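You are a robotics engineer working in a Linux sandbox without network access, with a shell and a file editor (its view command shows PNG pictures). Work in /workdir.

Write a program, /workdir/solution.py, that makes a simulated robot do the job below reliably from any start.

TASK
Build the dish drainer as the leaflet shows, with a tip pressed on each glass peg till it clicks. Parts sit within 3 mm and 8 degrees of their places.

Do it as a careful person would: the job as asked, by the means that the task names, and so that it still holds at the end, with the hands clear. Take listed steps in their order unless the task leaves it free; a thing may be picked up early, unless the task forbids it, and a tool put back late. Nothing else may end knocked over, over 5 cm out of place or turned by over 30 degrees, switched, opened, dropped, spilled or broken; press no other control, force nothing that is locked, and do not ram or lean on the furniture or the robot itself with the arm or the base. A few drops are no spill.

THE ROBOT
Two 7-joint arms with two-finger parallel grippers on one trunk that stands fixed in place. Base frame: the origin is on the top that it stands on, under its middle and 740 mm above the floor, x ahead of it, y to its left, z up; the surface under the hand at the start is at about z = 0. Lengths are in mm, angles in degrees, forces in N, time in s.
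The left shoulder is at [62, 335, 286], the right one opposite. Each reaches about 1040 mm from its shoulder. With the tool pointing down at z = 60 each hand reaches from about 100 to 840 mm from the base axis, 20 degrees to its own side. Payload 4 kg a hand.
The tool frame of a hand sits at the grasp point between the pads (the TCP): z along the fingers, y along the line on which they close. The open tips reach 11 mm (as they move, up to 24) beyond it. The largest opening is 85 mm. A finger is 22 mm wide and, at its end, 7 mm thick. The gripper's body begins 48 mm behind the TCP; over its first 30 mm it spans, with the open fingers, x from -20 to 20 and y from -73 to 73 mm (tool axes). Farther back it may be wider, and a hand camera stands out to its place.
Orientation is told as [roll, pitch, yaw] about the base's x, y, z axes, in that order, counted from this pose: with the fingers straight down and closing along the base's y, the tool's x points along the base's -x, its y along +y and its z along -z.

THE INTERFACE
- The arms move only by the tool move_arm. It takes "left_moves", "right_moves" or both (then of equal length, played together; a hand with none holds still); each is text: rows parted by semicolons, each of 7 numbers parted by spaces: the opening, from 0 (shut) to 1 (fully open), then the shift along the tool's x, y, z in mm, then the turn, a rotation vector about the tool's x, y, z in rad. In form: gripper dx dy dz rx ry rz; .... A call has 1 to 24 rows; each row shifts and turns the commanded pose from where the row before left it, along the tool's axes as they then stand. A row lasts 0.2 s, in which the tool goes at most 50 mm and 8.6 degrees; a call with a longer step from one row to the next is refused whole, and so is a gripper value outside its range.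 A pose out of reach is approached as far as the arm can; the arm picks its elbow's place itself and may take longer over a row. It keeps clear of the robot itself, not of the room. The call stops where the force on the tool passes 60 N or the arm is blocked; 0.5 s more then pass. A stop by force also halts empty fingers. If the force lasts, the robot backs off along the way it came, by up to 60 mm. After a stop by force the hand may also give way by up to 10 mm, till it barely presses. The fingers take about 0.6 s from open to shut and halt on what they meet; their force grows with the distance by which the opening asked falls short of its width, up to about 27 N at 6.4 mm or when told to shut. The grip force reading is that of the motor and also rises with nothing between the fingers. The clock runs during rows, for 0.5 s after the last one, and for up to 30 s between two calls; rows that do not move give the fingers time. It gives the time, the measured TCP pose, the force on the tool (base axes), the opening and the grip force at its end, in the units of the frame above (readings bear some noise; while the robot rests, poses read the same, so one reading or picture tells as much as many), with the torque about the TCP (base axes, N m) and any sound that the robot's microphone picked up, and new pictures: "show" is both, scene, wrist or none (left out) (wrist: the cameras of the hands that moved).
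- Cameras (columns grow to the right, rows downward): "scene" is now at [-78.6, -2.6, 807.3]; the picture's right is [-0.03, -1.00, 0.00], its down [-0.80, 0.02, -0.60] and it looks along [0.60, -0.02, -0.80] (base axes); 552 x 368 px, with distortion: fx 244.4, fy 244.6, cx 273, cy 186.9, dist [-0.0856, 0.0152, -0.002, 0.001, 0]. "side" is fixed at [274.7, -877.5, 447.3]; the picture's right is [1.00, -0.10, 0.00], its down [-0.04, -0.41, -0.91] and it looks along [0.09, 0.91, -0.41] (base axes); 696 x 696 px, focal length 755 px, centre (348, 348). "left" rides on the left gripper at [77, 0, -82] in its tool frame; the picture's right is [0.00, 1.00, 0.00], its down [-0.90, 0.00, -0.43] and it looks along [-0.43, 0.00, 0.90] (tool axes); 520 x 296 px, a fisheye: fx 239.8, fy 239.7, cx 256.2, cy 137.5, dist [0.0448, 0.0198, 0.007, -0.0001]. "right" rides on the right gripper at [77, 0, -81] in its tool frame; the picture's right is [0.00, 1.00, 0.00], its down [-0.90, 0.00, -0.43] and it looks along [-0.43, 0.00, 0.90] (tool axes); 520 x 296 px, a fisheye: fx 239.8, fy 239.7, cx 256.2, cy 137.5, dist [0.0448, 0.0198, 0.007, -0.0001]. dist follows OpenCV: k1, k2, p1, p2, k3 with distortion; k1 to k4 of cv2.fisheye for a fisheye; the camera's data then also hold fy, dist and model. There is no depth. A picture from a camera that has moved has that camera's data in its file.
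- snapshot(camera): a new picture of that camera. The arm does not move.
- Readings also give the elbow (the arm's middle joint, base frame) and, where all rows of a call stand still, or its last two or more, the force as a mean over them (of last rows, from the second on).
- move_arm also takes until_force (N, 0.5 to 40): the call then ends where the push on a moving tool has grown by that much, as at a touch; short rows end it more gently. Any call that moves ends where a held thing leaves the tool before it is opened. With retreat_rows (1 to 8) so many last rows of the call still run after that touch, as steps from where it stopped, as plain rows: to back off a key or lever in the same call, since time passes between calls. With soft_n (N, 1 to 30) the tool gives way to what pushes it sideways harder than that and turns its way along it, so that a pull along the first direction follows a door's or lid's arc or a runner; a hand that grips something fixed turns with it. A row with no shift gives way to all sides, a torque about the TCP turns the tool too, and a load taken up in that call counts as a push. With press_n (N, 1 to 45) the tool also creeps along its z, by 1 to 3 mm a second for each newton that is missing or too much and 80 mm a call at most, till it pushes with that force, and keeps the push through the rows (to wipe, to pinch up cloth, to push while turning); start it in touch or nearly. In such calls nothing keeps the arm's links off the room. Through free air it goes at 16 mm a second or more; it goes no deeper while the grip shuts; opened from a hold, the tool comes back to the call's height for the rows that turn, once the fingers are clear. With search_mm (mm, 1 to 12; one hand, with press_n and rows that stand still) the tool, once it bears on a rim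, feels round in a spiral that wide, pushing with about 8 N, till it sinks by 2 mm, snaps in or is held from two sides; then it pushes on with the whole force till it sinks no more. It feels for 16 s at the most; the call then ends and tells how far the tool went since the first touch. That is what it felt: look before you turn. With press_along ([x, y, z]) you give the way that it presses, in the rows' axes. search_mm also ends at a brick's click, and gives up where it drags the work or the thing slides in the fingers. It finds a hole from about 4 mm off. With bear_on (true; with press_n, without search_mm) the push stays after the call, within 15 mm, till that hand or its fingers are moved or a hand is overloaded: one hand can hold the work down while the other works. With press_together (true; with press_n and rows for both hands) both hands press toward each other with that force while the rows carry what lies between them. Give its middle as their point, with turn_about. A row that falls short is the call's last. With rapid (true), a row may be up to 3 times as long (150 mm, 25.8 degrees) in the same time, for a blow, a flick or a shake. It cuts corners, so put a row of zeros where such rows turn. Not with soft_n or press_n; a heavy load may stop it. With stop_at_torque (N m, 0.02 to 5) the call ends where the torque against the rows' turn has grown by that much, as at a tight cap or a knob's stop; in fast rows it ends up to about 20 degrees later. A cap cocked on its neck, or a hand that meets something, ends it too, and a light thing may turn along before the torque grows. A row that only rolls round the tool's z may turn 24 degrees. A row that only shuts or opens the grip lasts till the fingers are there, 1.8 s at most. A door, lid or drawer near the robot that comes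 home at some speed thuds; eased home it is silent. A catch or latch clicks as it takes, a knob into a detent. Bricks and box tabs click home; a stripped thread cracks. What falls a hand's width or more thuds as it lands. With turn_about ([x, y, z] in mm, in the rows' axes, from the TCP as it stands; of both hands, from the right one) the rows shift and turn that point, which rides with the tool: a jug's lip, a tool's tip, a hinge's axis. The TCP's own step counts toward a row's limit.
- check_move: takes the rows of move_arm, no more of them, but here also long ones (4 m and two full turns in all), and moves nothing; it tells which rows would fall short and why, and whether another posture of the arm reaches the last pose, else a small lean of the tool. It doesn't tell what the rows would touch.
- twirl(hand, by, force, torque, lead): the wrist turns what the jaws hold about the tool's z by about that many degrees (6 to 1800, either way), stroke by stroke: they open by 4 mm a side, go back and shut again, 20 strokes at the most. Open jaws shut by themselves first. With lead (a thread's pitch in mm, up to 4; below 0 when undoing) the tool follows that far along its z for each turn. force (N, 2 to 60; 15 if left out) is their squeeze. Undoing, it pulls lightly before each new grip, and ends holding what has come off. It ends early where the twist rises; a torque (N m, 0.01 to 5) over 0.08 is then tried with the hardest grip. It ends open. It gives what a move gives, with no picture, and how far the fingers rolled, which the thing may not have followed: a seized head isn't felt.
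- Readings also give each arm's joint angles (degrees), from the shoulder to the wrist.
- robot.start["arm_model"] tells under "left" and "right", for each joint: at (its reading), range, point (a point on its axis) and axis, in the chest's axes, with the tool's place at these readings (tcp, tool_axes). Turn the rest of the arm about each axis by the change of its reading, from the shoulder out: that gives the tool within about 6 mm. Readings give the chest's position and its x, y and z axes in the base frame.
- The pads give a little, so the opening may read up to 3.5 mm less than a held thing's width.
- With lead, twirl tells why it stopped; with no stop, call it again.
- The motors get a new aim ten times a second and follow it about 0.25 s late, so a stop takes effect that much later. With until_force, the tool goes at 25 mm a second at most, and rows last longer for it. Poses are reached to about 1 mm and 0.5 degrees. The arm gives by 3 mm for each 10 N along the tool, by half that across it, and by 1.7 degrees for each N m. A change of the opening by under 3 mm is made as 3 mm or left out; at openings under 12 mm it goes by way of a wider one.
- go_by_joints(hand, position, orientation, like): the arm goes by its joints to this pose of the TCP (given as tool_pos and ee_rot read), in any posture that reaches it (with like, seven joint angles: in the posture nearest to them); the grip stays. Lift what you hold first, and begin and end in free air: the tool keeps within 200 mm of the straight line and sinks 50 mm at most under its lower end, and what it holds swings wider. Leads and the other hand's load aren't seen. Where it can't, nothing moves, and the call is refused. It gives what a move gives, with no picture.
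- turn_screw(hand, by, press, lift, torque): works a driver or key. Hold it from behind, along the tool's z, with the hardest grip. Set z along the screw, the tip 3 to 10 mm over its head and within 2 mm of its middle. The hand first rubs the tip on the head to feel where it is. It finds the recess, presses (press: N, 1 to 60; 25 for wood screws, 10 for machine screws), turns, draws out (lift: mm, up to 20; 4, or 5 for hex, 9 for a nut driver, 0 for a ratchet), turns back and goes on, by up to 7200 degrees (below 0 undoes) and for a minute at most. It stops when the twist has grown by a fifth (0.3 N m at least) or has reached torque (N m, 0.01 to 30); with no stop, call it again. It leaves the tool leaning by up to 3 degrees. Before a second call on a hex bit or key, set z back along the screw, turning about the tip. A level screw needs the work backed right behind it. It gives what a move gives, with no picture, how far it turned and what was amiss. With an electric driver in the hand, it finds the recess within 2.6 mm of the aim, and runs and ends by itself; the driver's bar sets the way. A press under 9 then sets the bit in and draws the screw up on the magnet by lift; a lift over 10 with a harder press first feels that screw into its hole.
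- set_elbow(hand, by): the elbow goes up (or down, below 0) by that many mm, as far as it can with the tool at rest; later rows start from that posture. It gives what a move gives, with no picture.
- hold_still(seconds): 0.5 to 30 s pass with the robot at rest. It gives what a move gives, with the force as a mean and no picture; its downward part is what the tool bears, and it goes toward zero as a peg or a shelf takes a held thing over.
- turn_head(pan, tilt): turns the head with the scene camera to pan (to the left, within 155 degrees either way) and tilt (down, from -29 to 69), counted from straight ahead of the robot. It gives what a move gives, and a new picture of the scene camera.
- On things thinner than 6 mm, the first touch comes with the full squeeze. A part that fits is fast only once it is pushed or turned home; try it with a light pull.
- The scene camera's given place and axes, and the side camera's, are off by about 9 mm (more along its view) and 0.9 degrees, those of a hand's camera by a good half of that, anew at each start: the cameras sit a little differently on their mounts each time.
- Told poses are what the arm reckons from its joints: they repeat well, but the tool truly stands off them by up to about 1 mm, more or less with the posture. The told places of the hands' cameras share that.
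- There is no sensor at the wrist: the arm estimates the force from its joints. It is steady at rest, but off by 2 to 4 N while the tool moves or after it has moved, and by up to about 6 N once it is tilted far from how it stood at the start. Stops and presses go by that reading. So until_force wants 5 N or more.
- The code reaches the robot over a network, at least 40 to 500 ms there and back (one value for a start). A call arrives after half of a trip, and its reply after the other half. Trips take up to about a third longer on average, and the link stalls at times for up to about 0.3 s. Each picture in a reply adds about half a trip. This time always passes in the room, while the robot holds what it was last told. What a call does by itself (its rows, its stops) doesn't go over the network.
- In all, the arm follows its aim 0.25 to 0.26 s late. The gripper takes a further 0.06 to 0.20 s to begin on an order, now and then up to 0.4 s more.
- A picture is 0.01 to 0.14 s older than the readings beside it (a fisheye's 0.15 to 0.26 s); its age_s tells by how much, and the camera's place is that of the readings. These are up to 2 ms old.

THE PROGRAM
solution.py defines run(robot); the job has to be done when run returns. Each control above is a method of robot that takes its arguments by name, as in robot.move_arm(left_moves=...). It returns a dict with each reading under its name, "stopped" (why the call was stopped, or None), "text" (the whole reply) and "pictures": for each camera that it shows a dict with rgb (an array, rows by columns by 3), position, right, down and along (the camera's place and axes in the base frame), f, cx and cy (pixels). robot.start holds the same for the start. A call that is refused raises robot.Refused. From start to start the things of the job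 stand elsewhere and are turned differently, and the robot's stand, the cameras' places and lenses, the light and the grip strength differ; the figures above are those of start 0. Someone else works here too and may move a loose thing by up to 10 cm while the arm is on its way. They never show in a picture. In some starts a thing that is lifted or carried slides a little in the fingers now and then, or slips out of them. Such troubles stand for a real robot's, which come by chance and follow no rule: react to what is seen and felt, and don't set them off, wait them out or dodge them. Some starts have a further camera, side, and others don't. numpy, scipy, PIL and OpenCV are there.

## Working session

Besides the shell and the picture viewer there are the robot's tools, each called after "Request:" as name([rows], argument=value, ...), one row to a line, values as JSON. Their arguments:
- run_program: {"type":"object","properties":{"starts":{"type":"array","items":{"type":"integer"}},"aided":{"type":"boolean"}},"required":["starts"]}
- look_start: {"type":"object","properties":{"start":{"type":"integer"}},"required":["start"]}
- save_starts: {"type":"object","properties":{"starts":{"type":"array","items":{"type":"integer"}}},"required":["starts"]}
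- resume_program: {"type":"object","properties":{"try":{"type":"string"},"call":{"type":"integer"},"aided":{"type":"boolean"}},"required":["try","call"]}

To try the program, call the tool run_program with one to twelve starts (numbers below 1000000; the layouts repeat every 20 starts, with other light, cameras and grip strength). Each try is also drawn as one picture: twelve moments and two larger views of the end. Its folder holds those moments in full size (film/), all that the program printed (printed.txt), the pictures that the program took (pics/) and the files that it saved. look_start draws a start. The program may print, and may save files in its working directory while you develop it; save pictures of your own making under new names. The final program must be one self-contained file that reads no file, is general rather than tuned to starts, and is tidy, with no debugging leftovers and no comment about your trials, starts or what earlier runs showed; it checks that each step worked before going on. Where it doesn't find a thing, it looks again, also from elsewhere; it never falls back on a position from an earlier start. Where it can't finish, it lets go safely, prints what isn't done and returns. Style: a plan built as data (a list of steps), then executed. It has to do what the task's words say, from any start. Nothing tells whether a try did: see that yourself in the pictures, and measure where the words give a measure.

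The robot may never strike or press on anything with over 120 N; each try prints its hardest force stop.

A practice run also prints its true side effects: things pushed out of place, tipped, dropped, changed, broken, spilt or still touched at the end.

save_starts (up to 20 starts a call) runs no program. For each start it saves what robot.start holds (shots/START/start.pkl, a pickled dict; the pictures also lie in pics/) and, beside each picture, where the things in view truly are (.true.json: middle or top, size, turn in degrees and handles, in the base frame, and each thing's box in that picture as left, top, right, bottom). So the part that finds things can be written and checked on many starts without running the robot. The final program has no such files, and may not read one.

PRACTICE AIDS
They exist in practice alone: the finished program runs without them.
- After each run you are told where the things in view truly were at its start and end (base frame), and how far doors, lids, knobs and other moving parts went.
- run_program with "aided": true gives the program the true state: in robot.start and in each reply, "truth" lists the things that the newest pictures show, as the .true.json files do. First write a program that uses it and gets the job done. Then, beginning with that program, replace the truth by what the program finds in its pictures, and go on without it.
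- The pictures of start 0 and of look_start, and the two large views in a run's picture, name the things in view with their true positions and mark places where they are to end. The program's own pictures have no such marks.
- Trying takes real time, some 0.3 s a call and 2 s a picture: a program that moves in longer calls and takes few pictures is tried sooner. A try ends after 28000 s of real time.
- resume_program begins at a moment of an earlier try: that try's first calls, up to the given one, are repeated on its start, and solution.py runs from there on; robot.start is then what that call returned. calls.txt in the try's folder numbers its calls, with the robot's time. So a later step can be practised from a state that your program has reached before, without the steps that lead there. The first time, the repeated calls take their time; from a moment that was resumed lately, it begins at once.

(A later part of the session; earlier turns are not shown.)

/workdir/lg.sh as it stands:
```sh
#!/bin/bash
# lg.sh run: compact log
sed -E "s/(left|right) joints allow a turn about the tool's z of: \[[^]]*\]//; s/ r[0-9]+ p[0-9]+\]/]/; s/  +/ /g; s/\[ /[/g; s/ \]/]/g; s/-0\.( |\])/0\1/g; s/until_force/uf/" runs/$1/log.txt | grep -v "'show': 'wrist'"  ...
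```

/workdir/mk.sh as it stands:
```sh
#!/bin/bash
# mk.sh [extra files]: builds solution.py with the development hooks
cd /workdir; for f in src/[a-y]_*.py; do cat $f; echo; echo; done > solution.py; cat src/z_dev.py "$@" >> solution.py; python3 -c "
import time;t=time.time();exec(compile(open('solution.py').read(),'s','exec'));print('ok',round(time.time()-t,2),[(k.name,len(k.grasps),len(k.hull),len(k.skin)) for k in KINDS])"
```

```bash
cd /workdir; cat src/h_choosing.py src/i_handling.py src/j_job.py
```

```text
# ---------------------------------------------------------------- choosing a hand and a grasp

Job = namedtuple("Job", "part grasp pick place cost")
STANDOFF, LIFT, HOVER, RETREAT = 45.0, 40.0, 14.0, 40.0


def workable(T):
    """Whether the fingers point downward enough and close on a level line."""
    return T[2, 2] < -0.45 and abs(T[2, 1]) < 0.25


def takings(part, grasp):
    return [Option([(backed(T, STANDOFF), grasp.opening), (T, grasp.opening), (T, grasp.width),
                    (raised(T, LIFT), grasp.width)], 0)
            for T in (part.T @ symmetry @ grasp.T for symmetry in part.kind.symmetries) if workable(T)]


def puttings(kind, goals, depth, tool, grasp):
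    """The ways to the goals for a part that is held with the tool at this pose in its frame."""
    return [Option([(raised(T, depth + HOVER), grasp.width), (T, grasp.width), (T, grasp.opening),
                    (backed(T, RETREAT), grasp.opening)], 0)
            for T in (goal @ symmetry @ tool for goal in goals for symmetry in kind.symmetries) if workable(T)]


class Chooser:
    def __init__(self, rig, scene, mover):
        self.rig, self.scene, self.mover = rig, scene, mover

    def job(self, part, goals, depth, grasps=None):
        """The cheapest way to take a part and bring it to one of the goals, or None."""
        best, solids = None, self.scene.obstacles(without=[part])
        for grasp in grasps or part.kind.grasps:
            if best and grasp.cost > best.grasp.cost + 0.25 * best.cost - 0.2:
                break
            takes, puts = takings(part, grasp), puttings(part.kind, goals, depth, grasp.T, grasp)
            takes = puts and roomy(takes, solids)
            puts = takes and roomy(puts, solids)
            for arm in self.rig.arms if puts else ():
                pick = self.mover.reach(arm, takes, arm.joints)
                place = pick and self.mover.reach(arm, puts, pick.joints[-1])
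                if place:
                    cost = grasp.cost + pick.cost + place.cost + self.mover.changeover(arm)
                    if best is None or cost < best.cost:
                        best = Job(part, grasp, pick, place, cost)
        return best

    def putting(self, arm, goals, depth):
        """The cheapest way to bring what an arm already holds to one of the goals, or None."""
        puts = puttings(arm.load.kind, goals, depth, inverse(arm.load.T), arm.job.grasp)
        return self.mover.reach(arm, roomy(puts, self.scene.obstacles()), arm.joints)

    def free_places(self, part, rest):
        """A few poses on the tray or the mat where a part has room to lie this way."""
        kit, solids, places = self.scene.kit.T, self.scene.obstacles(without=[part]), []
        spots = level_grid((-150, 70), (-378, 380), 0, 30).reshape(-1, 3)
        outline = thinned(carry(rest, part.kind.hull) * (1, 1, 0), 4)
        outline = np.vstack([outline + (x, y, 0) for x in (-14, -7, 0, 7, 14) for y in (-14, -7, 0, 7, 14)])
        outline, height = thinned(outline, 2.5), -carry(rest, part.kind.hull)[:, 2].min()
        for spot in sorted(spots, key=lambda spot: np.linalg.norm(spot - (-30, RAIL_Y, 0))):
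            for yaw in (0, 90):
                T = kit @ shift(*spot) @ turn(Z, yaw)
                ground = ground_under(carry(T, outline), solids)
                if np.ptp(ground) < 1.5 and ground.max() < TRAY_FLOOR + 2 and np.linalg.norm(T[:2, 3] - part.middle[:2]) > 25:
                    T[2, 3] = ground.mean() + height
                    places += [T @ rest, T @ turn(Z, 180) @ rest]
            if len(places) >= 8:
                break
        return places[::4] if part.kind.round and abs(rest[2, 2]) > 0.9 else places

    def staging(self, part):
        """A way to set a part down where, or as, it is easier to take; or None."""
        jobs = (self.job(part, self.free_places(part, rest), 0) for rest in part.kind.handy)
        return next(filter(None, jobs), None)
# ---------------------------------------------------------------- taking, fitting and releasing

SEATED = 2.5
SLIDES = [(0, 0), (5, 0), (10, 0), (0, 10), (0, -10), (0, 22), (0, -22)]


class Handler:
    def __init__(self, rig, scene, mover):
        self.rig, self.scene, self.mover = rig, scene, mover

    def take(self, job):
        """Picks a part up, if a last look shows it as it was."""
        arm, kind, grasp, planned = job.pick.arm, job.part.kind, job.grasp, job.part.T
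        self.mover.set_fingers(arm, grasp.opening)
        self.mover.go(job.pick)
        self.scene.update(arm.look(), job.part)
        part = self.scene.nearest(kind, carry(planned, kind.middle), 6)
        if part is None or part.slot or gap_between(kind.nearest(part.T, planned), planned)[1] > 12:
            raise Setback(f"the {kind.name} is not as it was last seen")
        found = kind.nearest(part.T, planned)
        T = found @ inverse(planned) @ job.pick.path[1][0]
        stopped = arm.glide(backed(T, 10), until_force=9) or arm.glide(T, step=4, until_force=9)
        if not stopped:
            arm.grip(0)
        if stopped or not -4.5 < arm.opening - grasp.width < 2:
            arm.grip(grasp.opening)
            arm.glide(backed(T, STANDOFF), step=10)
            part.seen_from = np.inf
            raise Setback(f"the fingers missed the {kind.name}")
        self.scene.parts.remove(part)
        arm.load = Part.held(kind, from_twist(twist_of(inverse(arm.T) @ T) * (1, 0, 1, 0, 1, 0)) @ inverse(grasp.T), grasp)
        arm.job, arm.held_width = job._replace(part=part), arm.opening
        self.mover.expect(arm, arm.glide(raised(arm.T, LIFT), step=10))

    def poised(self, arm, goal, height):
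        """The tool's pose that holds its load so high over a goal."""
        return arm.load.kind.nearest(goal, arm.T @ arm.load.T) @ shift(z=height) @ inverse(arm.load.T)

    def height(self, arm, goal):
        return carry(inverse(goal) @ arm.T, arm.load.T[:3, 3])[2]

    def align(self, arm, hosts=()):
        """Sets right, by one picture, where the tool, its load and the parts that are to take the load are."""
        view, load = arm.look(), arm.load
        arm.check_load()
        fixed = [Body(TRAY, [self.scene.kit])] + [host.body for host in hosts]
        fit([self.scene.sight(view, fixed)], [view.chain[0]] + [host.chain[0] for host in hosts], (6, 3, 2), 2.0)
        arm.adopt(view)

        def try_out(part, reaches):
            view.robot[-1] = Body(part.kind.model, view.chain[:1] + part.chain)
            hits = fit([self.scene.sight(view, view.robot[-1:])], part.chain[:1], reaches, 2.0)[0].confirmed(1.2)
            return hits.sum() / max(len(hits), 12), part

        before = load.T
        best = try_out(load, (6, 3, 2))
        if best[0] < 0.55:
            pinch, down = shift(z=finger_end(arm.opening) - 10), arm.T[2, :3] * (-1, 0, -1)
            slid = [shift(*mm * down) @ pinch @ turn(Y, degrees) @ inverse(pinch) @ before for mm, degrees in SLIDES]
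            other = max((try_out(Part.held(load.kind, T, arm.job.grasp, 5), (10, 6, 3, 2)) for T in slid),
                        key=lambda tried: tried[0])
            best = other if other[0] > best[0] + 0.1 else best
        arm.load = best[1]
        return best[0]

    def insert(self, place, slot):
        """Fits the part in hand into its slot and lets go."""
        arm, hosts = place.arm, [self.scene.fitted(name) for name in slot.hosts]
        self.mover.go(place)
        for _ in range(3):
            for gap in (8, 5):
                self.align(arm, hosts)
                self.lower(arm, self.scene.goal(slot), slot.depth + gap, 3)
            goal = self.scene.goal(slot)
            self.lower(arm, goal, slot.depth + 2.5, 1.5)
            if self.enter(arm, goal, slot):
                clicked = slot.clicks and self.press(arm, self.poised(arm, goal, 0), 22)
                if slot.clicks or self.sink(arm, goal, hosts):
                    return self.leave(arm, slot, clicked)
            self.mover.expect(arm, arm.glide(raised(arm.T, slot.depth + HOVER - self.height(arm, goal)), step=8))
        raise Setback(f"the {slot.kind.name} does not go in")

    def lower(self, arm, goal, height, step, force=8):
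        """Lowers the load toward a height over its goal till it bears. Returns the height that it gets to."""
        arm.glide(self.poised(arm, goal, height), step=step, until_force=force)
        arm.check_load()
        return self.height(arm, goal)

    def enter(self, arm, goal, slot):
        """Starts the load into its slot, feeling round for it if it lands on a rim."""
        if slot.clicks:
            return self.lower(arm, goal, slot.depth - 5, 1, 7) < slot.depth + 1.5
        if self.lower(arm, goal, slot.depth - 5, 1, 7) > slot.depth - 2.5:
            arm.play([arm.row()] * 2, press_n=9, search_mm=3, press_along=(-goal[:3, 2] @ arm.T[:3, :3]).tolist())
            arm.check_load()
            self.ease(arm, 9)
        return self.height(arm, goal) < slot.depth - 2.5

    def sink(self, arm, goal, hosts):
        """Lowers a load that has entered its slot on to its seat."""
        for force in (9, 14):
            stops = np.arange(3, self.height(arm, goal) - 3, 24)[::-1]
            if all(self.lower(arm, goal, height, 4, force) < height + 2 for height in stops):
                self.lower(arm, goal, -8, 1, force)
            if self.height(arm, goal) > SEATED - 1:
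                self.align(arm, hosts)
            if self.height(arm, goal) < SEATED:
                return True
        return False

    def press(self, arm, seat, limit):
        """Pushes the tool down toward a pose till a click, in stages aimed anew, since the arm gives sideways."""
        clicked = False
        for _ in range(14):
            arm.glide(pose([*seat[:2, 3], arm.T[2, 3] - 3], seat[:3, :3]), step=1)
            arm.check_load()
            clicked = arm.clicked
            if clicked or arm.push > limit or arm.T[2, 3] < seat[2, 3] - 2:
                break
        self.ease(arm, arm.push)
        return clicked or arm.clicked

    def ease(self, arm, force):
        """Takes most of a push off again."""
        if force > 5:
            arm.glide(raised(arm.T, 0.5 * force), step=2)

    def let_go(self, arm):
        arm.load = None
        arm.grip(arm.job.grasp.opening)
        self.mover.expect(arm, arm.glide(backed(arm.T, RETREAT), step=15))

    def leave(self, arm, slot, clicked):
        """Lets go of a part in its slot and looks whether it sits there."""
        height = max(self.height(arm, self.scene.goal(slot)), 0)
        part = Part.in_slot(slot, self.scene.goal(slot) @ shift(z=0 if clicked else height), 3)
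        self.scene.parts.append(part)
        self.let_go(arm)
        self.verify(part, arm.look(), clicked)

    def verify(self, part, view, pressed):
        """Marks a part as home if the view shows it seated; one that is not there at all is given up."""
        slot = part.slot
        fit([self.scene.sight(view, [Body(TRAY, [self.scene.kit])])], view.chain[:1], (5, 3, 2))
        if not self.scene.confirm(part, view):
            self.scene.parts.remove(part)
            self.scene.update(view)
            raise Setback(f"the {slot.kind.name} is not seen in its place")
        goal = self.scene.goal(slot)
        off = twist_of(inverse(goal) @ slot.kind.nearest(part.T, goal))
        if off[2] < SEATED and np.degrees(np.hypot(*off[3:5])) < 6 and (pressed or not slot.clicks):
            part.chain, part.home = Part.in_slot(slot, goal).chain, True
            self.scene.confirm(part, view)
        elif not slot.clicks:
            part.slot = None
            raise Setback(f"the {slot.kind.name} is not seated")

    def press_home(self, part):
        """Presses a tip that sits on its peg home with the shut fingers' ends."""
        top = carry(self.scene.goal(part.slot), (0, 0, part.kind.hull[:, 2].max() + finger_end(0)))
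        poses = [pose(top, (turn(Z, yaw) @ HAND_DOWN)[:3, :3]) for yaw in range(0, 360, 30)]
        options = roomy([Option([(raised(T, 35), 0), (T, 0)], 0) for T in poses], self.scene.obstacles(without=[part]), -1)
        reach = next(iter(self.mover.reaches(options)), None)
        if reach is None:
            raise Setback(f"no hand gets at {part.slot.name}")
        arm = reach.arm
        self.mover.set_fingers(arm, 0)
        self.mover.go(reach)
        view, host = arm.look(), self.scene.fitted(part.slot.hosts[0])
        fit([self.scene.sight(view, [Body(TRAY, [self.scene.kit]), host.body])], [view.chain[0], host.chain[0]])
        arm.adopt(view)
        top = carry(self.scene.goal(part.slot), (0, 0, part.kind.hull[:, 2].max() + finger_end(0)))
        seat = pose(top, reach.path[1][0][:3, :3])
        arm.glide(raised(seat, 12), raised(seat, 0), step=(5, 1.5), until_force=6)
        clicked = self.press(arm, seat, 30)
        down = abs(arm.T[2, 3] - seat[2, 3]) < SEATED
        self.mover.expect(arm, arm.glide(raised(seat, RETREAT), step=15))
        part.chain = Part.in_slot(part.slot, self.scene.goal(part.slot), 3).chain
        self.verify(part, arm.look(), clicked or down)

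    def set_down(self, place):
        """Sets the part in hand down at the end of a path and lets go."""
        arm, kind = place.arm, place.arm.load.kind
        goal = place.path[1][0] @ arm.load.T
        self.mover.go(place)
        self.align(arm)
        T = goal @ inverse(arm.load.T)
        arm.glide(raised(T, 4), raised(T, -6), step=(4, 1), until_force=6)
        arm.check_load()
        self.scene.parts.append(Part.lying(kind, goal))
        self.let_go(arm)
# ---------------------------------------------------------------- carrying out the plan


class Builder:
    def __init__(self, robot):
        self.rig = Rig(robot)
        self.scene = Scene(self.rig)
        self.mover = Mover(self.rig, self.scene)
        self.lookout, self.chooser, self.handler = (
            helper(self.rig, self.scene, self.mover) for helper in (Lookout, Chooser, Handler))
        self.lost_near = None

    def done(self, slot):
        part = self.scene.fitted(slot.name)
        return part is not None and part.home

    def undone(self):
        return [slot for slot in PLAN if not self.done(slot)]

    def carry_out(self, slot):
        """Works on one step till it is done or has failed too often."""
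        setbacks = 0
        for _ in range(24):
            if self.done(slot) or setbacks > 6 or not all(map(self.scene.fitted, slot.hosts)):
                return
            try:
                self.clear_hands()
                if not self.advance(slot):
                    return
            except Setback as setback:
                setbacks += 1
                print(f"{slot.name}: {setback}")

    def advance(self, slot):
        """Does the next thing that a step needs. False if there is nothing left to try."""
        if self.scene.fitted(slot.name):
            self.handler.press_home(self.scene.fitted(slot.name))
            return True
        goal = self.scene.goal(slot)
        if self.scene.missing() and (self.lost_near is not None or not self.scene.loose(slot.kind)):
            near, self.lost_near = goal[:3, 3] if self.lost_near is None else self.lost_near, None
            self.lookout.search(near)
            return bool(self.scene.loose(slot.kind) or self.scene.fitted(slot.name))
        parts = sorted(self.scene.loose(slot.kind), key=lambda part: np.linalg.norm(part.middle - goal[:3, 3]))
        for part in parts:
            if part.seen_from > CLOSE:
                self.lost_near = part.middle
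                self.lookout.inspect(part)
                return True
            job = self.chooser.job(part, [goal], slot.depth)
            if job:
                self.lost_near = part.middle
                self.handler.take(job)
                self.lost_near = goal[:3, 3]
                self.handler.insert(job.place, slot)
                return True
        job = next(filter(None, map(self.chooser.staging, parts)), None)
        if job:
            self.lost_near = job.part.middle
            self.handler.take(job)
            self.handler.set_down(job.place)
        return job is not None

    def clear_hands(self):
        """Puts back what a hand still holds after a setback, or notes where it was lost."""
        for arm in self.rig.arms:
            if arm.load and arm.opening < arm.held_width - 2.5:
                self.lost_near, arm.load = arm.T[:3, 3] * (1, 1, 0.2), None
            elif arm.load:
                place = self.chooser.putting(arm, [arm.job.part.T], 20)
                if place:
                    self.handler.set_down(place)
                else:
                    arm.glide(raised(arm.T, -400), until_force=8)
                    self.lost_near = arm.T[:3, 3]
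                    self.handler.let_go(arm)

    def finish(self):
        """Empties the hands and takes them clear."""
        for action in [self.clear_hands] * 2 + [lambda arm=arm: self.mover.park(arm) for arm in self.rig.arms]:
            try:
                action()
            except Setback as setback:
                print(setback)


def run(robot):
    builder = Builder(robot)
    try:
        builder.lookout.prepare()
        for _ in range(2):
            for slot in builder.undone():
                builder.carry_out(slot)
    except Setback as setback:
        print(setback)
    builder.finish()
    undone = [slot.name for slot in builder.undone()]
    print("Not done: " + ", ".join(undone) if undone else "The dish drainer is built.")
```

```bash
cd /workdir; sed -i "s/;print('ok'/;_print('ok'/" mk.sh; ./mk.sh; cp -r src bak/src_c; ls runs
```

```text
ok 1.66 [('glass peg', 25, 120, 8), ('peg tip', 55, 68, 10), ('bamboo rail', 135, 304, 88), ('plate hoop', 26, 360, 40), ('cutlery pot', 42, 908, 70), ('pot divider', 43, 156, 23)]
002_start1
003_start0
004_start0
005_start7
006_start0
006_start10
007_start21
007_start23
007_start25
007_start27
007_start34
007_start36
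008_start20
008_start21
009_start21
```

Request:
run_program(starts=[21,25], aided=true)

```text
start 21: the program ran to its end; ended at 980 s after 424 calls; force stops 0; side effects: none; picture: runs/010_start21/film.png
truly, at the start (base frame, mm): bamboo rail middle [156.0, 157.0, 17.0], turned -59.0 degrees; bamboo rail middle [292.0, 258.0, 22.0], turned -90.0 degrees; plate hoop middle [415.0, 342.0, 60.0], turned -90.0 degrees; plate hoop middle [415.0, 308.0, 60.0], turned -90.0 degrees; plate hoop middle [415.0, 274.0, 60.0], turned -90.0 degrees; plate hoop middle [415.0, 240.0, 60.0], turned -90.0 degrees; plate hoop middle [415.0, 206.0, 60.0], turned -90.0 degrees; plate hoop middle [415.0, 172.0, 60.0], turned -90.0 degrees; glass peg middle [463.0, -240.0, 60.0], turned -90.0 degrees; glass peg middle [463.0, -287.0, 60.0], turned -90.0 degrees; glass peg middle [463.0, -334.0, 60.0], turned -90.0 degrees; glass peg middle [463.0, -381.0, 60.0], turned -90.0 degrees; glass peg middle [463.0, -428.0, 60.0], turned -90.0 degrees; cutlery pot middle [396.0, -291.0, 50.0], turned -5.0 degrees; pot divider middle [358.0, -385.0, 58.0], turned -90.0 degrees; peg tip middle [237.0, -10.0, 21.0], turned 53.0 degrees
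truly, at the end (base frame, mm): bamboo rail middle [156.0, 157.0, 17.0], turned -59.0 degrees; bamboo rail middle [406.0, 3.0, 32.0], turned -90.0 degrees; plate hoop middle [415.0, 342.0, 60.0], turned -90.0 degrees; plate hoop middle [415.0, 307.0, 60.0], turned -90.0 degrees; plate hoop middle [415.0, 273.0, 60.0], turned -90.0 degrees; plate hoop middle [415.0, 239.0, 60.0], turned -90.0 degrees; plate hoop middle [415.0, 205.0, 60.0], turned -90.0 degrees; plate hoop middle [415.0, 171.0, 60.0], turned -90.0 degrees; glass peg middle [464.0, 89.0, 70.0], turned 0.0 degrees; glass peg middle [464.0, 24.0, 70.0], turned -57.0 degrees; glass peg middle [464.0, -39.0, 70.0], turned -60.0 degrees; glass peg middle [464.0, -104.0, 70.0], turned -56.0 degrees; glass peg middle [432.0, -392.0, 26.0], turned -150.0 degrees; cutlery pot middle [406.0, -299.0, 39.0], turned -171.0 degrees; pot divider middle [358.0, -385.0, 58.0], turned -90.0 degrees; peg tip middle [464.0, 89.0, 119.0], turned 52.0 degrees
peg 5: the glass peg does not go in
tip 2: the peg tip is not as it was last seen
tip 2: the peg tip is not seen in its place
tip 4: the peg tip is not seen in its place
tip 4: the peg tip is not as it was last seen
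rail 2: the bamboo rail is not as it was last seen
Not done: peg 5, tip 4, tip 5, rail 2, hoop 1, hoop 2, hoop 3, hoop 4, hoop 5, hoop 6, pot, divider

start 25: the program ran to its end; ended at 2516 s after 956 calls; force stops 0; side effects: none; picture: runs/010_start25/film.png
truly, at the start (base frame, mm): bamboo rail middle [141.0, 185.0, 18.0], turned 166.0 degrees; bamboo rail middle [292.0, 258.0, 22.0], turned -90.0 degrees; plate hoop middle [415.0, 342.0, 60.0], turned -90.0 degrees; plate hoop middle [415.0, 308.0, 60.0], turned -90.0 degrees; plate hoop middle [415.0, 274.0, 60.0], turned -90.0 degrees; plate hoop middle [415.0, 240.0, 60.0], turned -90.0 degrees; plate hoop middle [415.0, 206.0, 60.0], turned -90.0 degrees; plate hoop middle [415.0, 172.0, 60.0], turned -90.0 degrees; glass peg middle [463.0, -240.0, 60.0], turned -90.0 degrees; glass peg middle [463.0, -287.0, 60.0], turned -90.0 degrees; glass peg middle [463.0, -334.0, 60.0], turned -90.0 degrees; glass peg middle [463.0, -381.0, 60.0], turned -90.0 degrees; glass peg middle [463.0, -428.0, 60.0], turned -90.0 degrees; cutlery pot middle [358.0, -275.0, 50.0], turned -90.0 degrees; pot divider middle [358.0, -385.0, 58.0], turned -90.0 degrees; peg tip middle [199.0, -97.0, 8.0], turned -90.0 degrees
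truly, at the end (base frame, mm): bamboo rail middle [140.0, 185.0, 17.0], turned 166.0 degrees; bamboo rail middle [404.0, 0.0, 32.0], turned -89.0 degrees; plate hoop middle [415.0, 341.0, 60.0], turned -90.0 degrees; plate hoop middle [415.0, 307.0, 60.0], turned -90.0 degrees; plate hoop middle [415.0, 273.0, 60.0], turned -90.0 degrees; plate hoop middle [415.0, 239.0, 60.0], turned -90.0 degrees; plate hoop middle [415.0, 205.0, 60.0], turned -90.0 degrees; plate hoop middle [415.0, 171.0, 60.0], turned -90.0 degrees; glass peg middle [461.0, 87.0, 70.0], turned -90.0 degrees; glass peg middle [462.0, 22.0, 70.0], turned -55.0 degrees; glass peg middle [462.0, -42.0, 70.0], turned -56.0 degrees; glass peg middle [463.0, -105.0, 70.0], turned -57.0 degrees; glass peg middle [464.0, -169.0, 70.0], turned -32.0 degrees; cutlery pot middle [356.0, -151.0, 63.0], turned -89.0 degrees; pot divider middle [329.0, -182.0, 77.0], turned -179.0 degrees; peg tip middle [517.0, -226.0, 8.0], turned 78.0 degrees
tip 2: the peg tip is not as it was last seen
tip 4: the fingers missed the peg tip
tip 4: the fingers missed the peg tip
tip 4: the fingers missed the peg tip
tip 4: the fingers missed the peg tip
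tip 4: the fingers missed the peg tip
tip 4: the fingers missed the peg tip
tip 4: the fingers missed the peg tip
tip 5: the fingers missed the peg tip
tip 5: the fingers missed the peg tip
tip 5: the fingers missed the peg tip
tip 5: the fingers missed the peg tip
tip 5: the fingers missed the peg tip
tip 5: the fingers missed the peg tip
tip 5: the fingers missed the peg tip
rail 2: the bamboo rail is not as it was last seen
divider: the pot divider is not seated
divider: the pot divider does not go in
divider: the right arm fell short of its goal
divider: the right arm fell short of its goal
divider: the right arm fell short of its goal
tip 4: the peg tip is not as it was last seen
tip 4: the peg tip is not as it was last seen
tip 4: the peg tip is not as it was last seen
tip 4: the peg tip is not as it was last seen
tip 4: the fingers missed the peg tip
tip 4: the fingers missed the peg tip
tip 4: the fingers missed the peg tip
tip 5: the fingers missed the peg tip
tip 5: the fingers missed the peg tip
tip 5: the fingers missed the peg tip
tip 5: the fingers missed the peg tip
tip 5: the peg tip is not seen in its place
tip 5: the peg tip is not as it was last seen
tip 5: the peg tip is not as it was last seen
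divider: the pot divider is not as it was last seen
divider: the pot divider is not as it was last seen
divider: the fingers missed the pot divider
Not done: tip 4, tip 5, rail 2, hoop 1, hoop 2, hoop 3, hoop 4, hoop 5, hoop 6, divider
```

View /workdir/runs/010_start21/film.png

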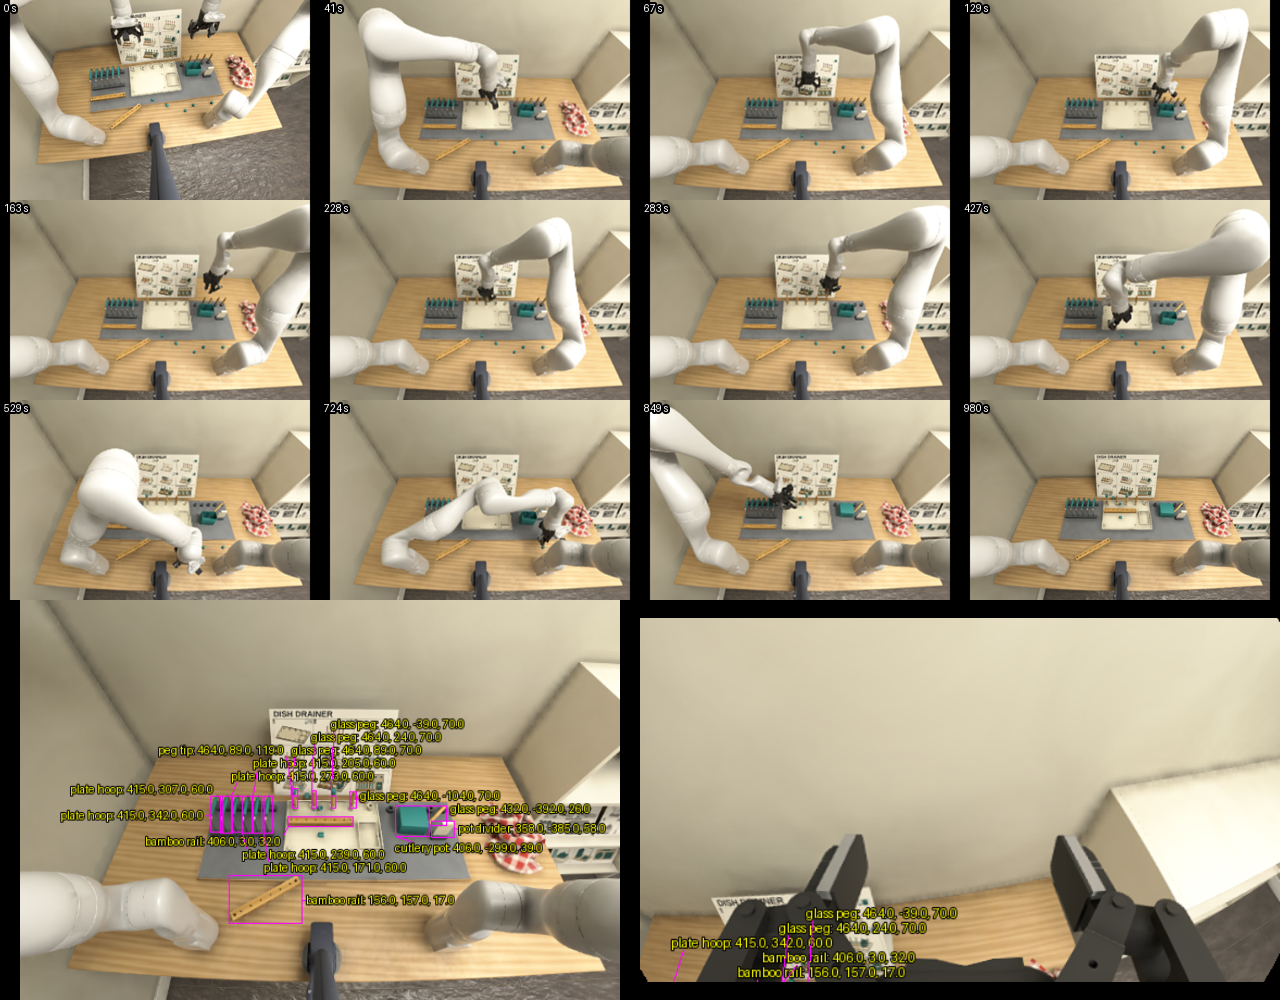

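```bash
cd /workdir; wc -l runs/010_start2*/log.txt; ./lg.sh 010_start21 170 | grep -v " mv " | head -150
```

```text
  315 runs/010_start21/log.txt
  509 runs/010_start25/log.txt
  824 total
[41s c11] camera left True [0.37 5.96 5.8 -0.61 0.13 0.32] kit [386.74 -39.75 0.43 -0.1 -0.08 0] err [0. 0. 0. 0. 0. 0.]
[75s c21] camera right True [-2.81 2.41 -11.88 0.09 0.54 -0.4] kit [386.74 -39.75 0.43 -0.1 -0.08 0] err [0.73 0.22 0.43 -0.02 -0.04 -0.01]
[75s c21] view 0 (5.2s) +pot[396.6, -292.2, 50.1] tilt0 yaw85 d339; +tip[237.8, -9.6, 21.2] tilt0 yaw-0 d318; +tip[194.0, -90.7, 10.3] tilt0 yaw0 d352; +rail[292.9, 258.3
[75s c21] view 3 (2.5s) +tip[170.9, -249.9, 10.6] tilt0 yaw-0 d375; +tip[143.9, -193.9, 10.4] tilt0 yaw-0 d375;
[109s c25] view 9 (3.0s) +tip[168.6, -368.7, 10.8] tilt0 yaw0 d333;
[116s c27] view 10 (4.0s) +rail[150.5, 170.5, 20.2] tilt170 yaw31 d341;
[116s c27] search done; missing []
[116s c27] ===== peg 1
[116s c27] job 0.4s peg[464.1, -239.6, 60.7] tilt0 yaw-0 d0 right g0 cost0.62 pick tilt0 cam-120 place tilt0 cam-30
[134s c35] taken w 12.1 load [-0.2 0. -0.4 0. 0 0.]
[140s c39] align 12 load [0.2 -0.2 0.5 -0.2 -1.4 0] tool [0.3 -0.1 0.4] ok 0.74
[144s c41] align 13 load [-0.1 0 0.1 0. 0 0.] tool [0.1 0.2 0.3] ok 0.75
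[157s c49] verify peg 1 14 home True 0.63 [-0.1 0.2 -1.8 -0.2 -0.6 0.]
[157s c49] ===== peg 2
[157s c49] job 0.8s peg[464.1, -286.6, 60.8] tilt0 yaw-0 d0 right g0 cost0.53 pick tilt0 cam-60 place tilt0 cam-30
[172s c57] taken w 12.1 load [0.1 0. -0.4 0. -0.2 0.]
[177s c60] align 16 load [-1.1 -0.2 0.2 0 -1.7 0] tool [0.1 0.3 -0.9] ok 0.74
[180s c62] align 17 load [0.1 0. 0.1 0. 0. 0.] tool [0.3 0.2 -0.2] ok 0.75
[194s c70] verify peg 2 18 home True 0.69 [0 0. -2.9 0.3 0. 0.]
[194s c70] ===== peg 3
[194s c70] job 0.6s peg[464.1, -333.6, 60.9] tilt0 yaw-0 d0 right g0 cost0.41 pick tilt0 cam-60 place tilt0 cam-30
[209s c78] taken w 12.1 load [0.2 0. 0.7 0. 0.1 0.]
[213s c81] align 20 load [-0.4 -0.1 0.5 0.1 -1.8 0.] tool [-0.4 -0.4 0.1] ok 0.78
[217s c83] align 21 load [0.2 0.1 -0.1 0.1 0 0.] tool [0.1 0.2 -0.5] ok 0.69
[231s c91] verify peg 3 22 home True 0.70 [-0.1 0.1 -4.3 0.1 -0.2 0]
[231s c91] ===== peg 4
[231s c91] job 0.6s peg[464.1, -380.6, 60.9] tilt0 yaw-0 d0 right g0 cost0.40 pick tilt0 cam-60 place tilt0 cam-30
[245s c99] taken w 12.1 load [0.1 0. -0.4 0. 0. 0.]
[250s c102] align 24 load [0. -0.2 0.6 -0.2 -1.9 0.] tool [-0.3 0 0] ok 0.77
[253s c104] align 25 load [0. 0. 0 0. 0. 0.] tool [0.2 -0.1 -0.1] ok 0.76
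[266s c112] verify peg 4 26 home True 0.72 [-0.2 -0.1 -4. -0.1 -0.1 0.]
[266s c112] ===== peg 5
[266s c112] job 0.5s peg[464.1, -427.6, 61.0] tilt0 yaw-0 d0 right g0 cost0.37 pick tilt0 cam-60 place tilt0 cam-30
[280s c120] taken w 12.1 load [0.2 0. 0.1 0. 0.2 0.]
[285s c123] align 28 load [-0.7 -0.1 0.3 0. -1.2 0.] tool [-1.3 -1.8 1.3] ok 0.77
[288s c125] align 29 load [0 -0.1 0 -0.1 -0.2 0.] tool [0. -0.1 -0.1] ok 0.74
[314s c132] align 30 load [-0.5 0.2 -0.4 0.2 1.3 0] tool [0.2 0.2 0.5] ok 0.72
[318s c134] align 31 load [-1.4 0 -0.6 0 1.6 0.] tool [0.1 0. -0.1] ok 0.77
[344s c141] align 32 load [1.8 -0.1 0.6 -0.2 -0.6 0.] tool [0.4 -0.4 0.2] ok 0.63
[348s c143] align 33 load [-0.4 0 0 -0.1 -0.3 0.] tool [-0.3 0.4 -0.2] ok 0.64
[351s c145] align 34 load [0. -0.1 0. -0.1 0.1 0.] tool [0 0.2 0.6] ok 0.76
[354s c147] align 35 load [0. 0.1 -0.1 0.2 0 0] tool [-0.2 0.2 0] ok 0.77
[362s c152] align 36 load [0.1 -0.1 0. -0.1 0.1 0.] tool [-0.3 -0.2 0.1] ok 0.70
[365s c154] align 37 load [-0.8 0. -0.2 0. 0.6 0] tool [-0.1 1.2 -0.2] ok 0.68
[367s c155] PRINT peg 5: the glass peg does not go in
[367s c155] SET_DOWN [466. -432. 77.]
[373s c159] align 38 load [0.4 0.1 -0.5 0.1 -0.5 0] tool [-0.2 -0.1 0.3] ok 0.75
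[376s c160] ! move_arm stopped in row 9 (right hand): the force on the tool changed by as much as was asked; the commanded pose now lies on the row's line, as far along a
[384s c165] view 39 (1.4s) -peg[460.5, -424.4, 60.9] tilt1 yaw-241 d200; +peg[340.5, -757.2, 10.0] tilt90 yaw1 d404;
[390s c167] view 40 (0.8s) -peg[340.5, -757.2, 10.0] tilt90 yaw1 d404;
[396s c169] view 41 (1.4s) +peg[394.2, -752.9, 7.5] tilt90 yaw29 d310;
[396s c169] search done; missing []
[402s c171] view 42 (1.1s) -peg[394.2, -752.9, 7.5] tilt90 yaw29 d310;
[415s c176] view 44 (1.5s) +peg[436.8, -387.6, 18.0] tilt90 yaw-215 d362;
[415s c176] search done; missing []
[421s c178] job 0.0s peg[434.8, -395.5, 18.0] tilt90 yaw-231 d200 None
[421s c178] job 0.1s peg[434.8, -395.5, 18.0] tilt90 yaw-231 d200 None
[421s c178] job 0.0s peg[434.8, -395.5, 18.0] tilt90 yaw-231 d200 None
[421s c178] ===== tip 1
[429s c181] view 46 (1.7s) -tip[235.7, -7.7, 21.2] tilt0 yaw-0 d201; +tip[235.7, -7.7, 21.2] tilt0 yaw-0 d201;
[429s c181] job 0.5s tip[235.7, -7.7, 21.2] tilt0 yaw-0 d201 right g0 cost0.65 pick tilt0 cam60 place tilt0 cam60
[436s c184] view 47 (3.3s) -tip[235.9, -7.7, 21.2] tilt0 yaw-0 d174; +tip[235.9, -7.7, 21.2] tilt0 yaw-0 d174;
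[446s c188] taken w 14.8 load [-0.5 0. -0.1 0. -0.3 0.]
[452s c191] align 48 load [-0.6 -0.2 0.2 0. -1.2 0] tool [-1.2 1.7 1.] ok 0.83
[455s c193] align 49 load [0.1 0.1 -0.3 0 0.7 0.] tool [-0.1 0. 0.3] ok 0.68
[474s c205] verify tip 1 50 home True 1.00 [-0.5 0.1 -5.1 -0.6 0 0.]
[474s c205] ===== tip 2
[482s c208] view 51 (2.4s) -tip[191.2, -89.2, 10.4] tilt0 yaw0 d201; +tip[191.2, -89.3, 10.4] tilt0 yaw0 d202;
[482s c208] job 0.7s tip[191.2, -89.3, 10.4] tilt0 yaw0 d202 right g0 cost1.05 pick tilt0 cam30 place tilt1 cam30
[489s c211] view 52 (6.4s) -tip[191.5, -90.3, 10.4] tilt0 yaw0 d174; +tip[190.6, -91.3, 8.5] tilt90 yaw-170 d176;
[489s c211] PRINT tip 2: the peg tip is not as it was last seen
[489s c211] job 2.9s tip[190.6, -91.3, 8.5] tilt90 yaw-170 d176 left g35 cost3.29 pick tilt35 cam-170 place tilt54 cam-1
[514s c217] view 53 (2.7s) -tip[171.3, -250.6, 10.5] tilt0 yaw-0 d193; -tip[144.1, -194.4, 10.5] tilt0 yaw0 d140; -tip[192.5, -91.4, 8.7] tilt90 yaw-172 d155; +tip[171.3,
[525s c221] taken w 14.4 load [-0.2 0. -0.6 0. 0 0.]
[539s c227] align 54 load [-0.3 0.1 -0.4 0. 0.5 0.1] tool [1. -0.3 -0.2] ok 0.72
[542s c229] align 55 load [0.1 0.1 0.3 0 -0.9 0.] tool [0.2 -0.5 -0.3] ok 0.62
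[564s c243] view 56 (2.5s) +tip[530.0, 51.7, 8.9] tilt90 yaw-180 d277;
[564s c243] verify tip 2 56 home False 0.09 [0 -0.1 -0.1 0. 0. 0.]
[564s c243] PRINT tip 2: the peg tip is not seen in its place
[579s c248] view 57 (6.0s) -tip[530.3, 51.2, 8.9] tilt90 yaw-185 d184; +tip[530.2, 51.2, 8.9] tilt90 yaw-185 d185;
[579s c248] job 0.1s tip[530.2, 51.2, 8.9] tilt90 yaw-185 d185 None
[579s c248] job 0.4s tip[144.1, -194.4, 10.5] tilt0 yaw0 d141 left g0 cost0.80 pick tilt0 cam-180 place tilt1 cam-90
[593s c252] view 58 (5.5s) -tip[143.8, -193.6, 10.4] tilt0 yaw0 d157; +tip[143.8, -193.6, 10.4] tilt0 yaw-0 d157;
[606s c256] taken w 14.4 load [0 0. 0 0. -0.1 0.]
[610s c259] align 59 load [-1.3 0 -1.2 0. 1.3 0] tool [0.2 0.4 0.6] ok 1.00
[614s c261] align 60 load [-0.1 0. 0.1 0. -0.1 0] tool [0 0. 0] ok 0.93
[636s c275] verify tip 2 61 home False 0.64 [0.5 -0.2 -7.2 0.7 -0.5 0]
[636s c275] PRESS_HOME
[662s c290] verify tip 2 63 home True 0.75 [0.7 -0.3 -6.2 0.6 -0.6 0]
[662s c290] ===== tip 3
[662s c290] job 0.1s tip[530.2, 51.2, 8.9] tilt90 yaw-185 d185 None
[662s c290] job 0.4s tip[171.1, -250.1, 10.6] tilt0 yaw0 d196 left g0 cost0.81 pick tilt0 cam-60 place tilt1 cam-30
[670s c293] view 64 (0.9s) -tip[170.3, -250.0, 10.5] tilt0 yaw-0 d157; +tip[170.3, -250.0, 10.5] tilt0 yaw-0 d157;
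[678s c297] taken w 14.8 load [0.2 0. -0.5 0. 0.1 0.]
[683s c300] align 65 load [-0.3 -0.2 -0.4 0 -0.1 0.] tool [0.2 0.2 0.4] ok 0.56
[687s c302] align 66 load [0. 0 -0.1 0. 0. 0.] tool [0.4 0 -0.6] ok 0.73
[704s c313] verify tip 3 67 home True 1.00 [-1.5 0.8 1.4 0. 0.2 0.]
[704s c313] ===== tip 4
[704s c313] job 0.1s tip[530.2, 51.2, 8.9] tilt90 yaw-185 d185 None
[715s c317] view 68 (1.9s) -tip[169.7, -368.0, 10.7] tilt0 yaw-0 d184; +tip[169.7, -368.0, 10.7] tilt0 yaw-0 d184;
[715s c317] job 0.2s tip[530.2, 51.2, 8.9] tilt90 yaw-185 d185 None
[715s c317] job 2.3s tip[169.7, -368.0, 10.7] tilt0 yaw-0 d184 left g5 cost1.21 pick tilt15 cam-150 place tilt15 cam-90
[725s c320] view 69 (2.3s) -tip[169.4, -368.4, 10.7] tilt0 yaw-0 d159; +tip[169.4, -368.4, 10.7] tilt0 yaw-0 d159;
[734s c324] taken w 14.8 load [0. 0. 0 0. 0.1 0.]
[738s c326] align 70 load [0.5 -0.4 0 -0.1 -0.9 -0.1] tool [0 0.6 -0.3] ok 0.77
[742s c328] align 71 load [0. 0. -0.1 0. 0.1 0.] tool [0.1 -0.2 0.2] ok 0.78
[765s c342] verify tip 4 72 home False 0.96 [0.2 -1.2 6. 1.5 0. 0.]
[765s c342] PRESS_HOME
[792s c358] view 74 (1.4s) +tip[440.1, -141.0, 30.1] tilt90 yaw83 d235;
[792s c358] verify tip 4 74 home False 0.23 [0. 0 -1.6 0.1 0 0]
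[792s c358] PRINT tip 4: the peg tip is not seen in its place
[800s c361] view 75 (1.8s) -tip[439.8, -140.7, 30.0] tilt90 yaw82 d184; +tip[439.8, -140.7, 30.0] tilt90 yaw82 d184;
[800s c361] job 0.2s tip[439.8, -140.7, 30.0] tilt90 yaw82 d184 None
[800s c361] job 0.2s tip[530.2, 51.2, 8.9] tilt90 yaw-185 d185 None
[800s c361] job 0.2s tip[439.8, -140.7, 30.0] tilt90 yaw82 d184 None
[800s c361] job 0.5s tip[439.8, -140.7, 30.0] tilt90 yaw82 d184 left g23 cost2.01 pick tilt0 cam-98 place tilt0 cam-90
[807s c364] view 76 (1.3s) -tip[440.0, -140.0, 30.0] tilt90 yaw83 d161; +tip[439.9, -140.0, 30.0] tilt90 yaw80 d161;
[816s c368] taken w 14.8 load [0. 0. 0.1 0. -0.1 0.]
[816s c368] SET_DOWN [357. 0. 50.]
[822s c372] align 77 load [-0.8 0.1 0.4 0 2.9 0] tool [0.5 -0.4 -0.3] ok 0.63
[826s c373] ! move_arm stopped in row 11 (left hand): the force on the tool changed by as much as was asked; the commanded pose now lies on the row's line, as far along a
[834s c378] view 78 (1.3s) -tip[357.2, 2.0, 29.7] tilt90 yaw-270 d184; +tip[357.2, 2.1, 29.7] tilt90 yaw-270 d184;
[834s c378] job 1.8s tip[357.2, 2.1, 29.7] tilt90 yaw-270 d184 left g19 cost2.53 pick tilt45 cam-90 place tilt45 cam-180
[851s c384] view 79 (1.3s) -tip[357.4, 2.6, 29.7] tilt90 yaw90 d161; +tip[458.8, 1.1, 31.6] tilt0 yaw0 d192;
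[851s c384] PRINT tip 4: the peg tip is not as it was last seen
[851s c384] job 0.9s tip[458.8, 1.1, 31.6] tilt0 yaw0 d192 None
[851s c384] job 0.1s tip[530.2, 51.2, 8.9] tilt90 yaw-185 d185 None
[851s c384] job 1.0s tip[458.8, 1.1, 31.6] tilt0 yaw0 d192 None
[851s c384] job 0.8s tip[458.8, 1.1, 31.6] tilt0 yaw0 d192 None
[851s c384] job 0.0s tip[458.8, 1.1, 31.6] tilt0 yaw0 d192 None
[851s c384] job 0.1s tip[530.2, 51.2, 8.9] tilt90 yaw-185 d185 None
[851s c384] job 0.1s tip[530.2, 51.2, 8.9] tilt90 yaw-185 d185 None
[851s c384] job 0.0s tip[530.2, 51.2, 8.9] tilt90 yaw-185 d185 None
[851s c384] ===== tip 5
[851s c384] ===== rail 1
[874s c391] view 80 (2.3s) -rail[292.2, 258.0, 22.0] tilt0 yaw-0 d200; +rail[292.2, 258.0, 22.0] tilt0 yaw-0 d200;
[874s c391] job 0.2s rail[292.2, 258.0, 22.0] tilt0 yaw-0 d200 right g0 cost0.69 pick tilt0 cam90 place tilt0 cam90
[882s c394] view 81 (2.3s) -rail[293.1, 258.0, 22.2] tilt0 yaw-0 d168; +rail[293.1, 258.0, 22.3] tilt0 yaw-0 d166;
[892s c398] taken w 24.2 load [0. -0.3 -0.2 0.1 0. 0.]
[898s c402] align 82 load [-0.5 0. -0.1 0 -0.1 0.1] tool [-0.5 0.9 -0.6] ok 1.00
[901s c404] align 83 load [0.1 0 -0.2 0 0.2 0.] tool [-0.2 0. -0.6] ok 0.97
[914s c412] verify rail 1 84 home True 0.98 [0.7 0. -0.1 0.2 0.1 -0.1]
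[914s c412] ===== rail 2
[922s c416] view 85 (2.3s) -rail[147.6, 179.0, 32.2] tilt163 yaw31 d200; +rail[157.2, 155.9, 17.6] tilt5 yaw31 d221;
[922s c416] job 0.1s rail[157.2, 155.9, 17.6] tilt5 yaw31 d221 right g1 cost0.74 pick tilt5 cam121 place tilt0 cam90
[930s c419] view 86 (1.5s) -rail[157.6, 155.5, 17.6] tilt6 yaw31 d172; +rail[147.1, 169.7, 30.4] tilt94 yaw-149 d176;
[930s c419] PRINT rail 2: the bamboo rail is not as it was last seen
[930s c419] job 0.0s rail[147.1, 169.7, 30.4] tilt94 yaw-149 d176 None
[930s c419] job 0.0s rail[147.1, 169.7, 30.4] tilt94 yaw-149 d176 None
[930s c419] job 0.1s rail[147.1, 169.7, 30.4] tilt94 yaw-149 d176 None
```

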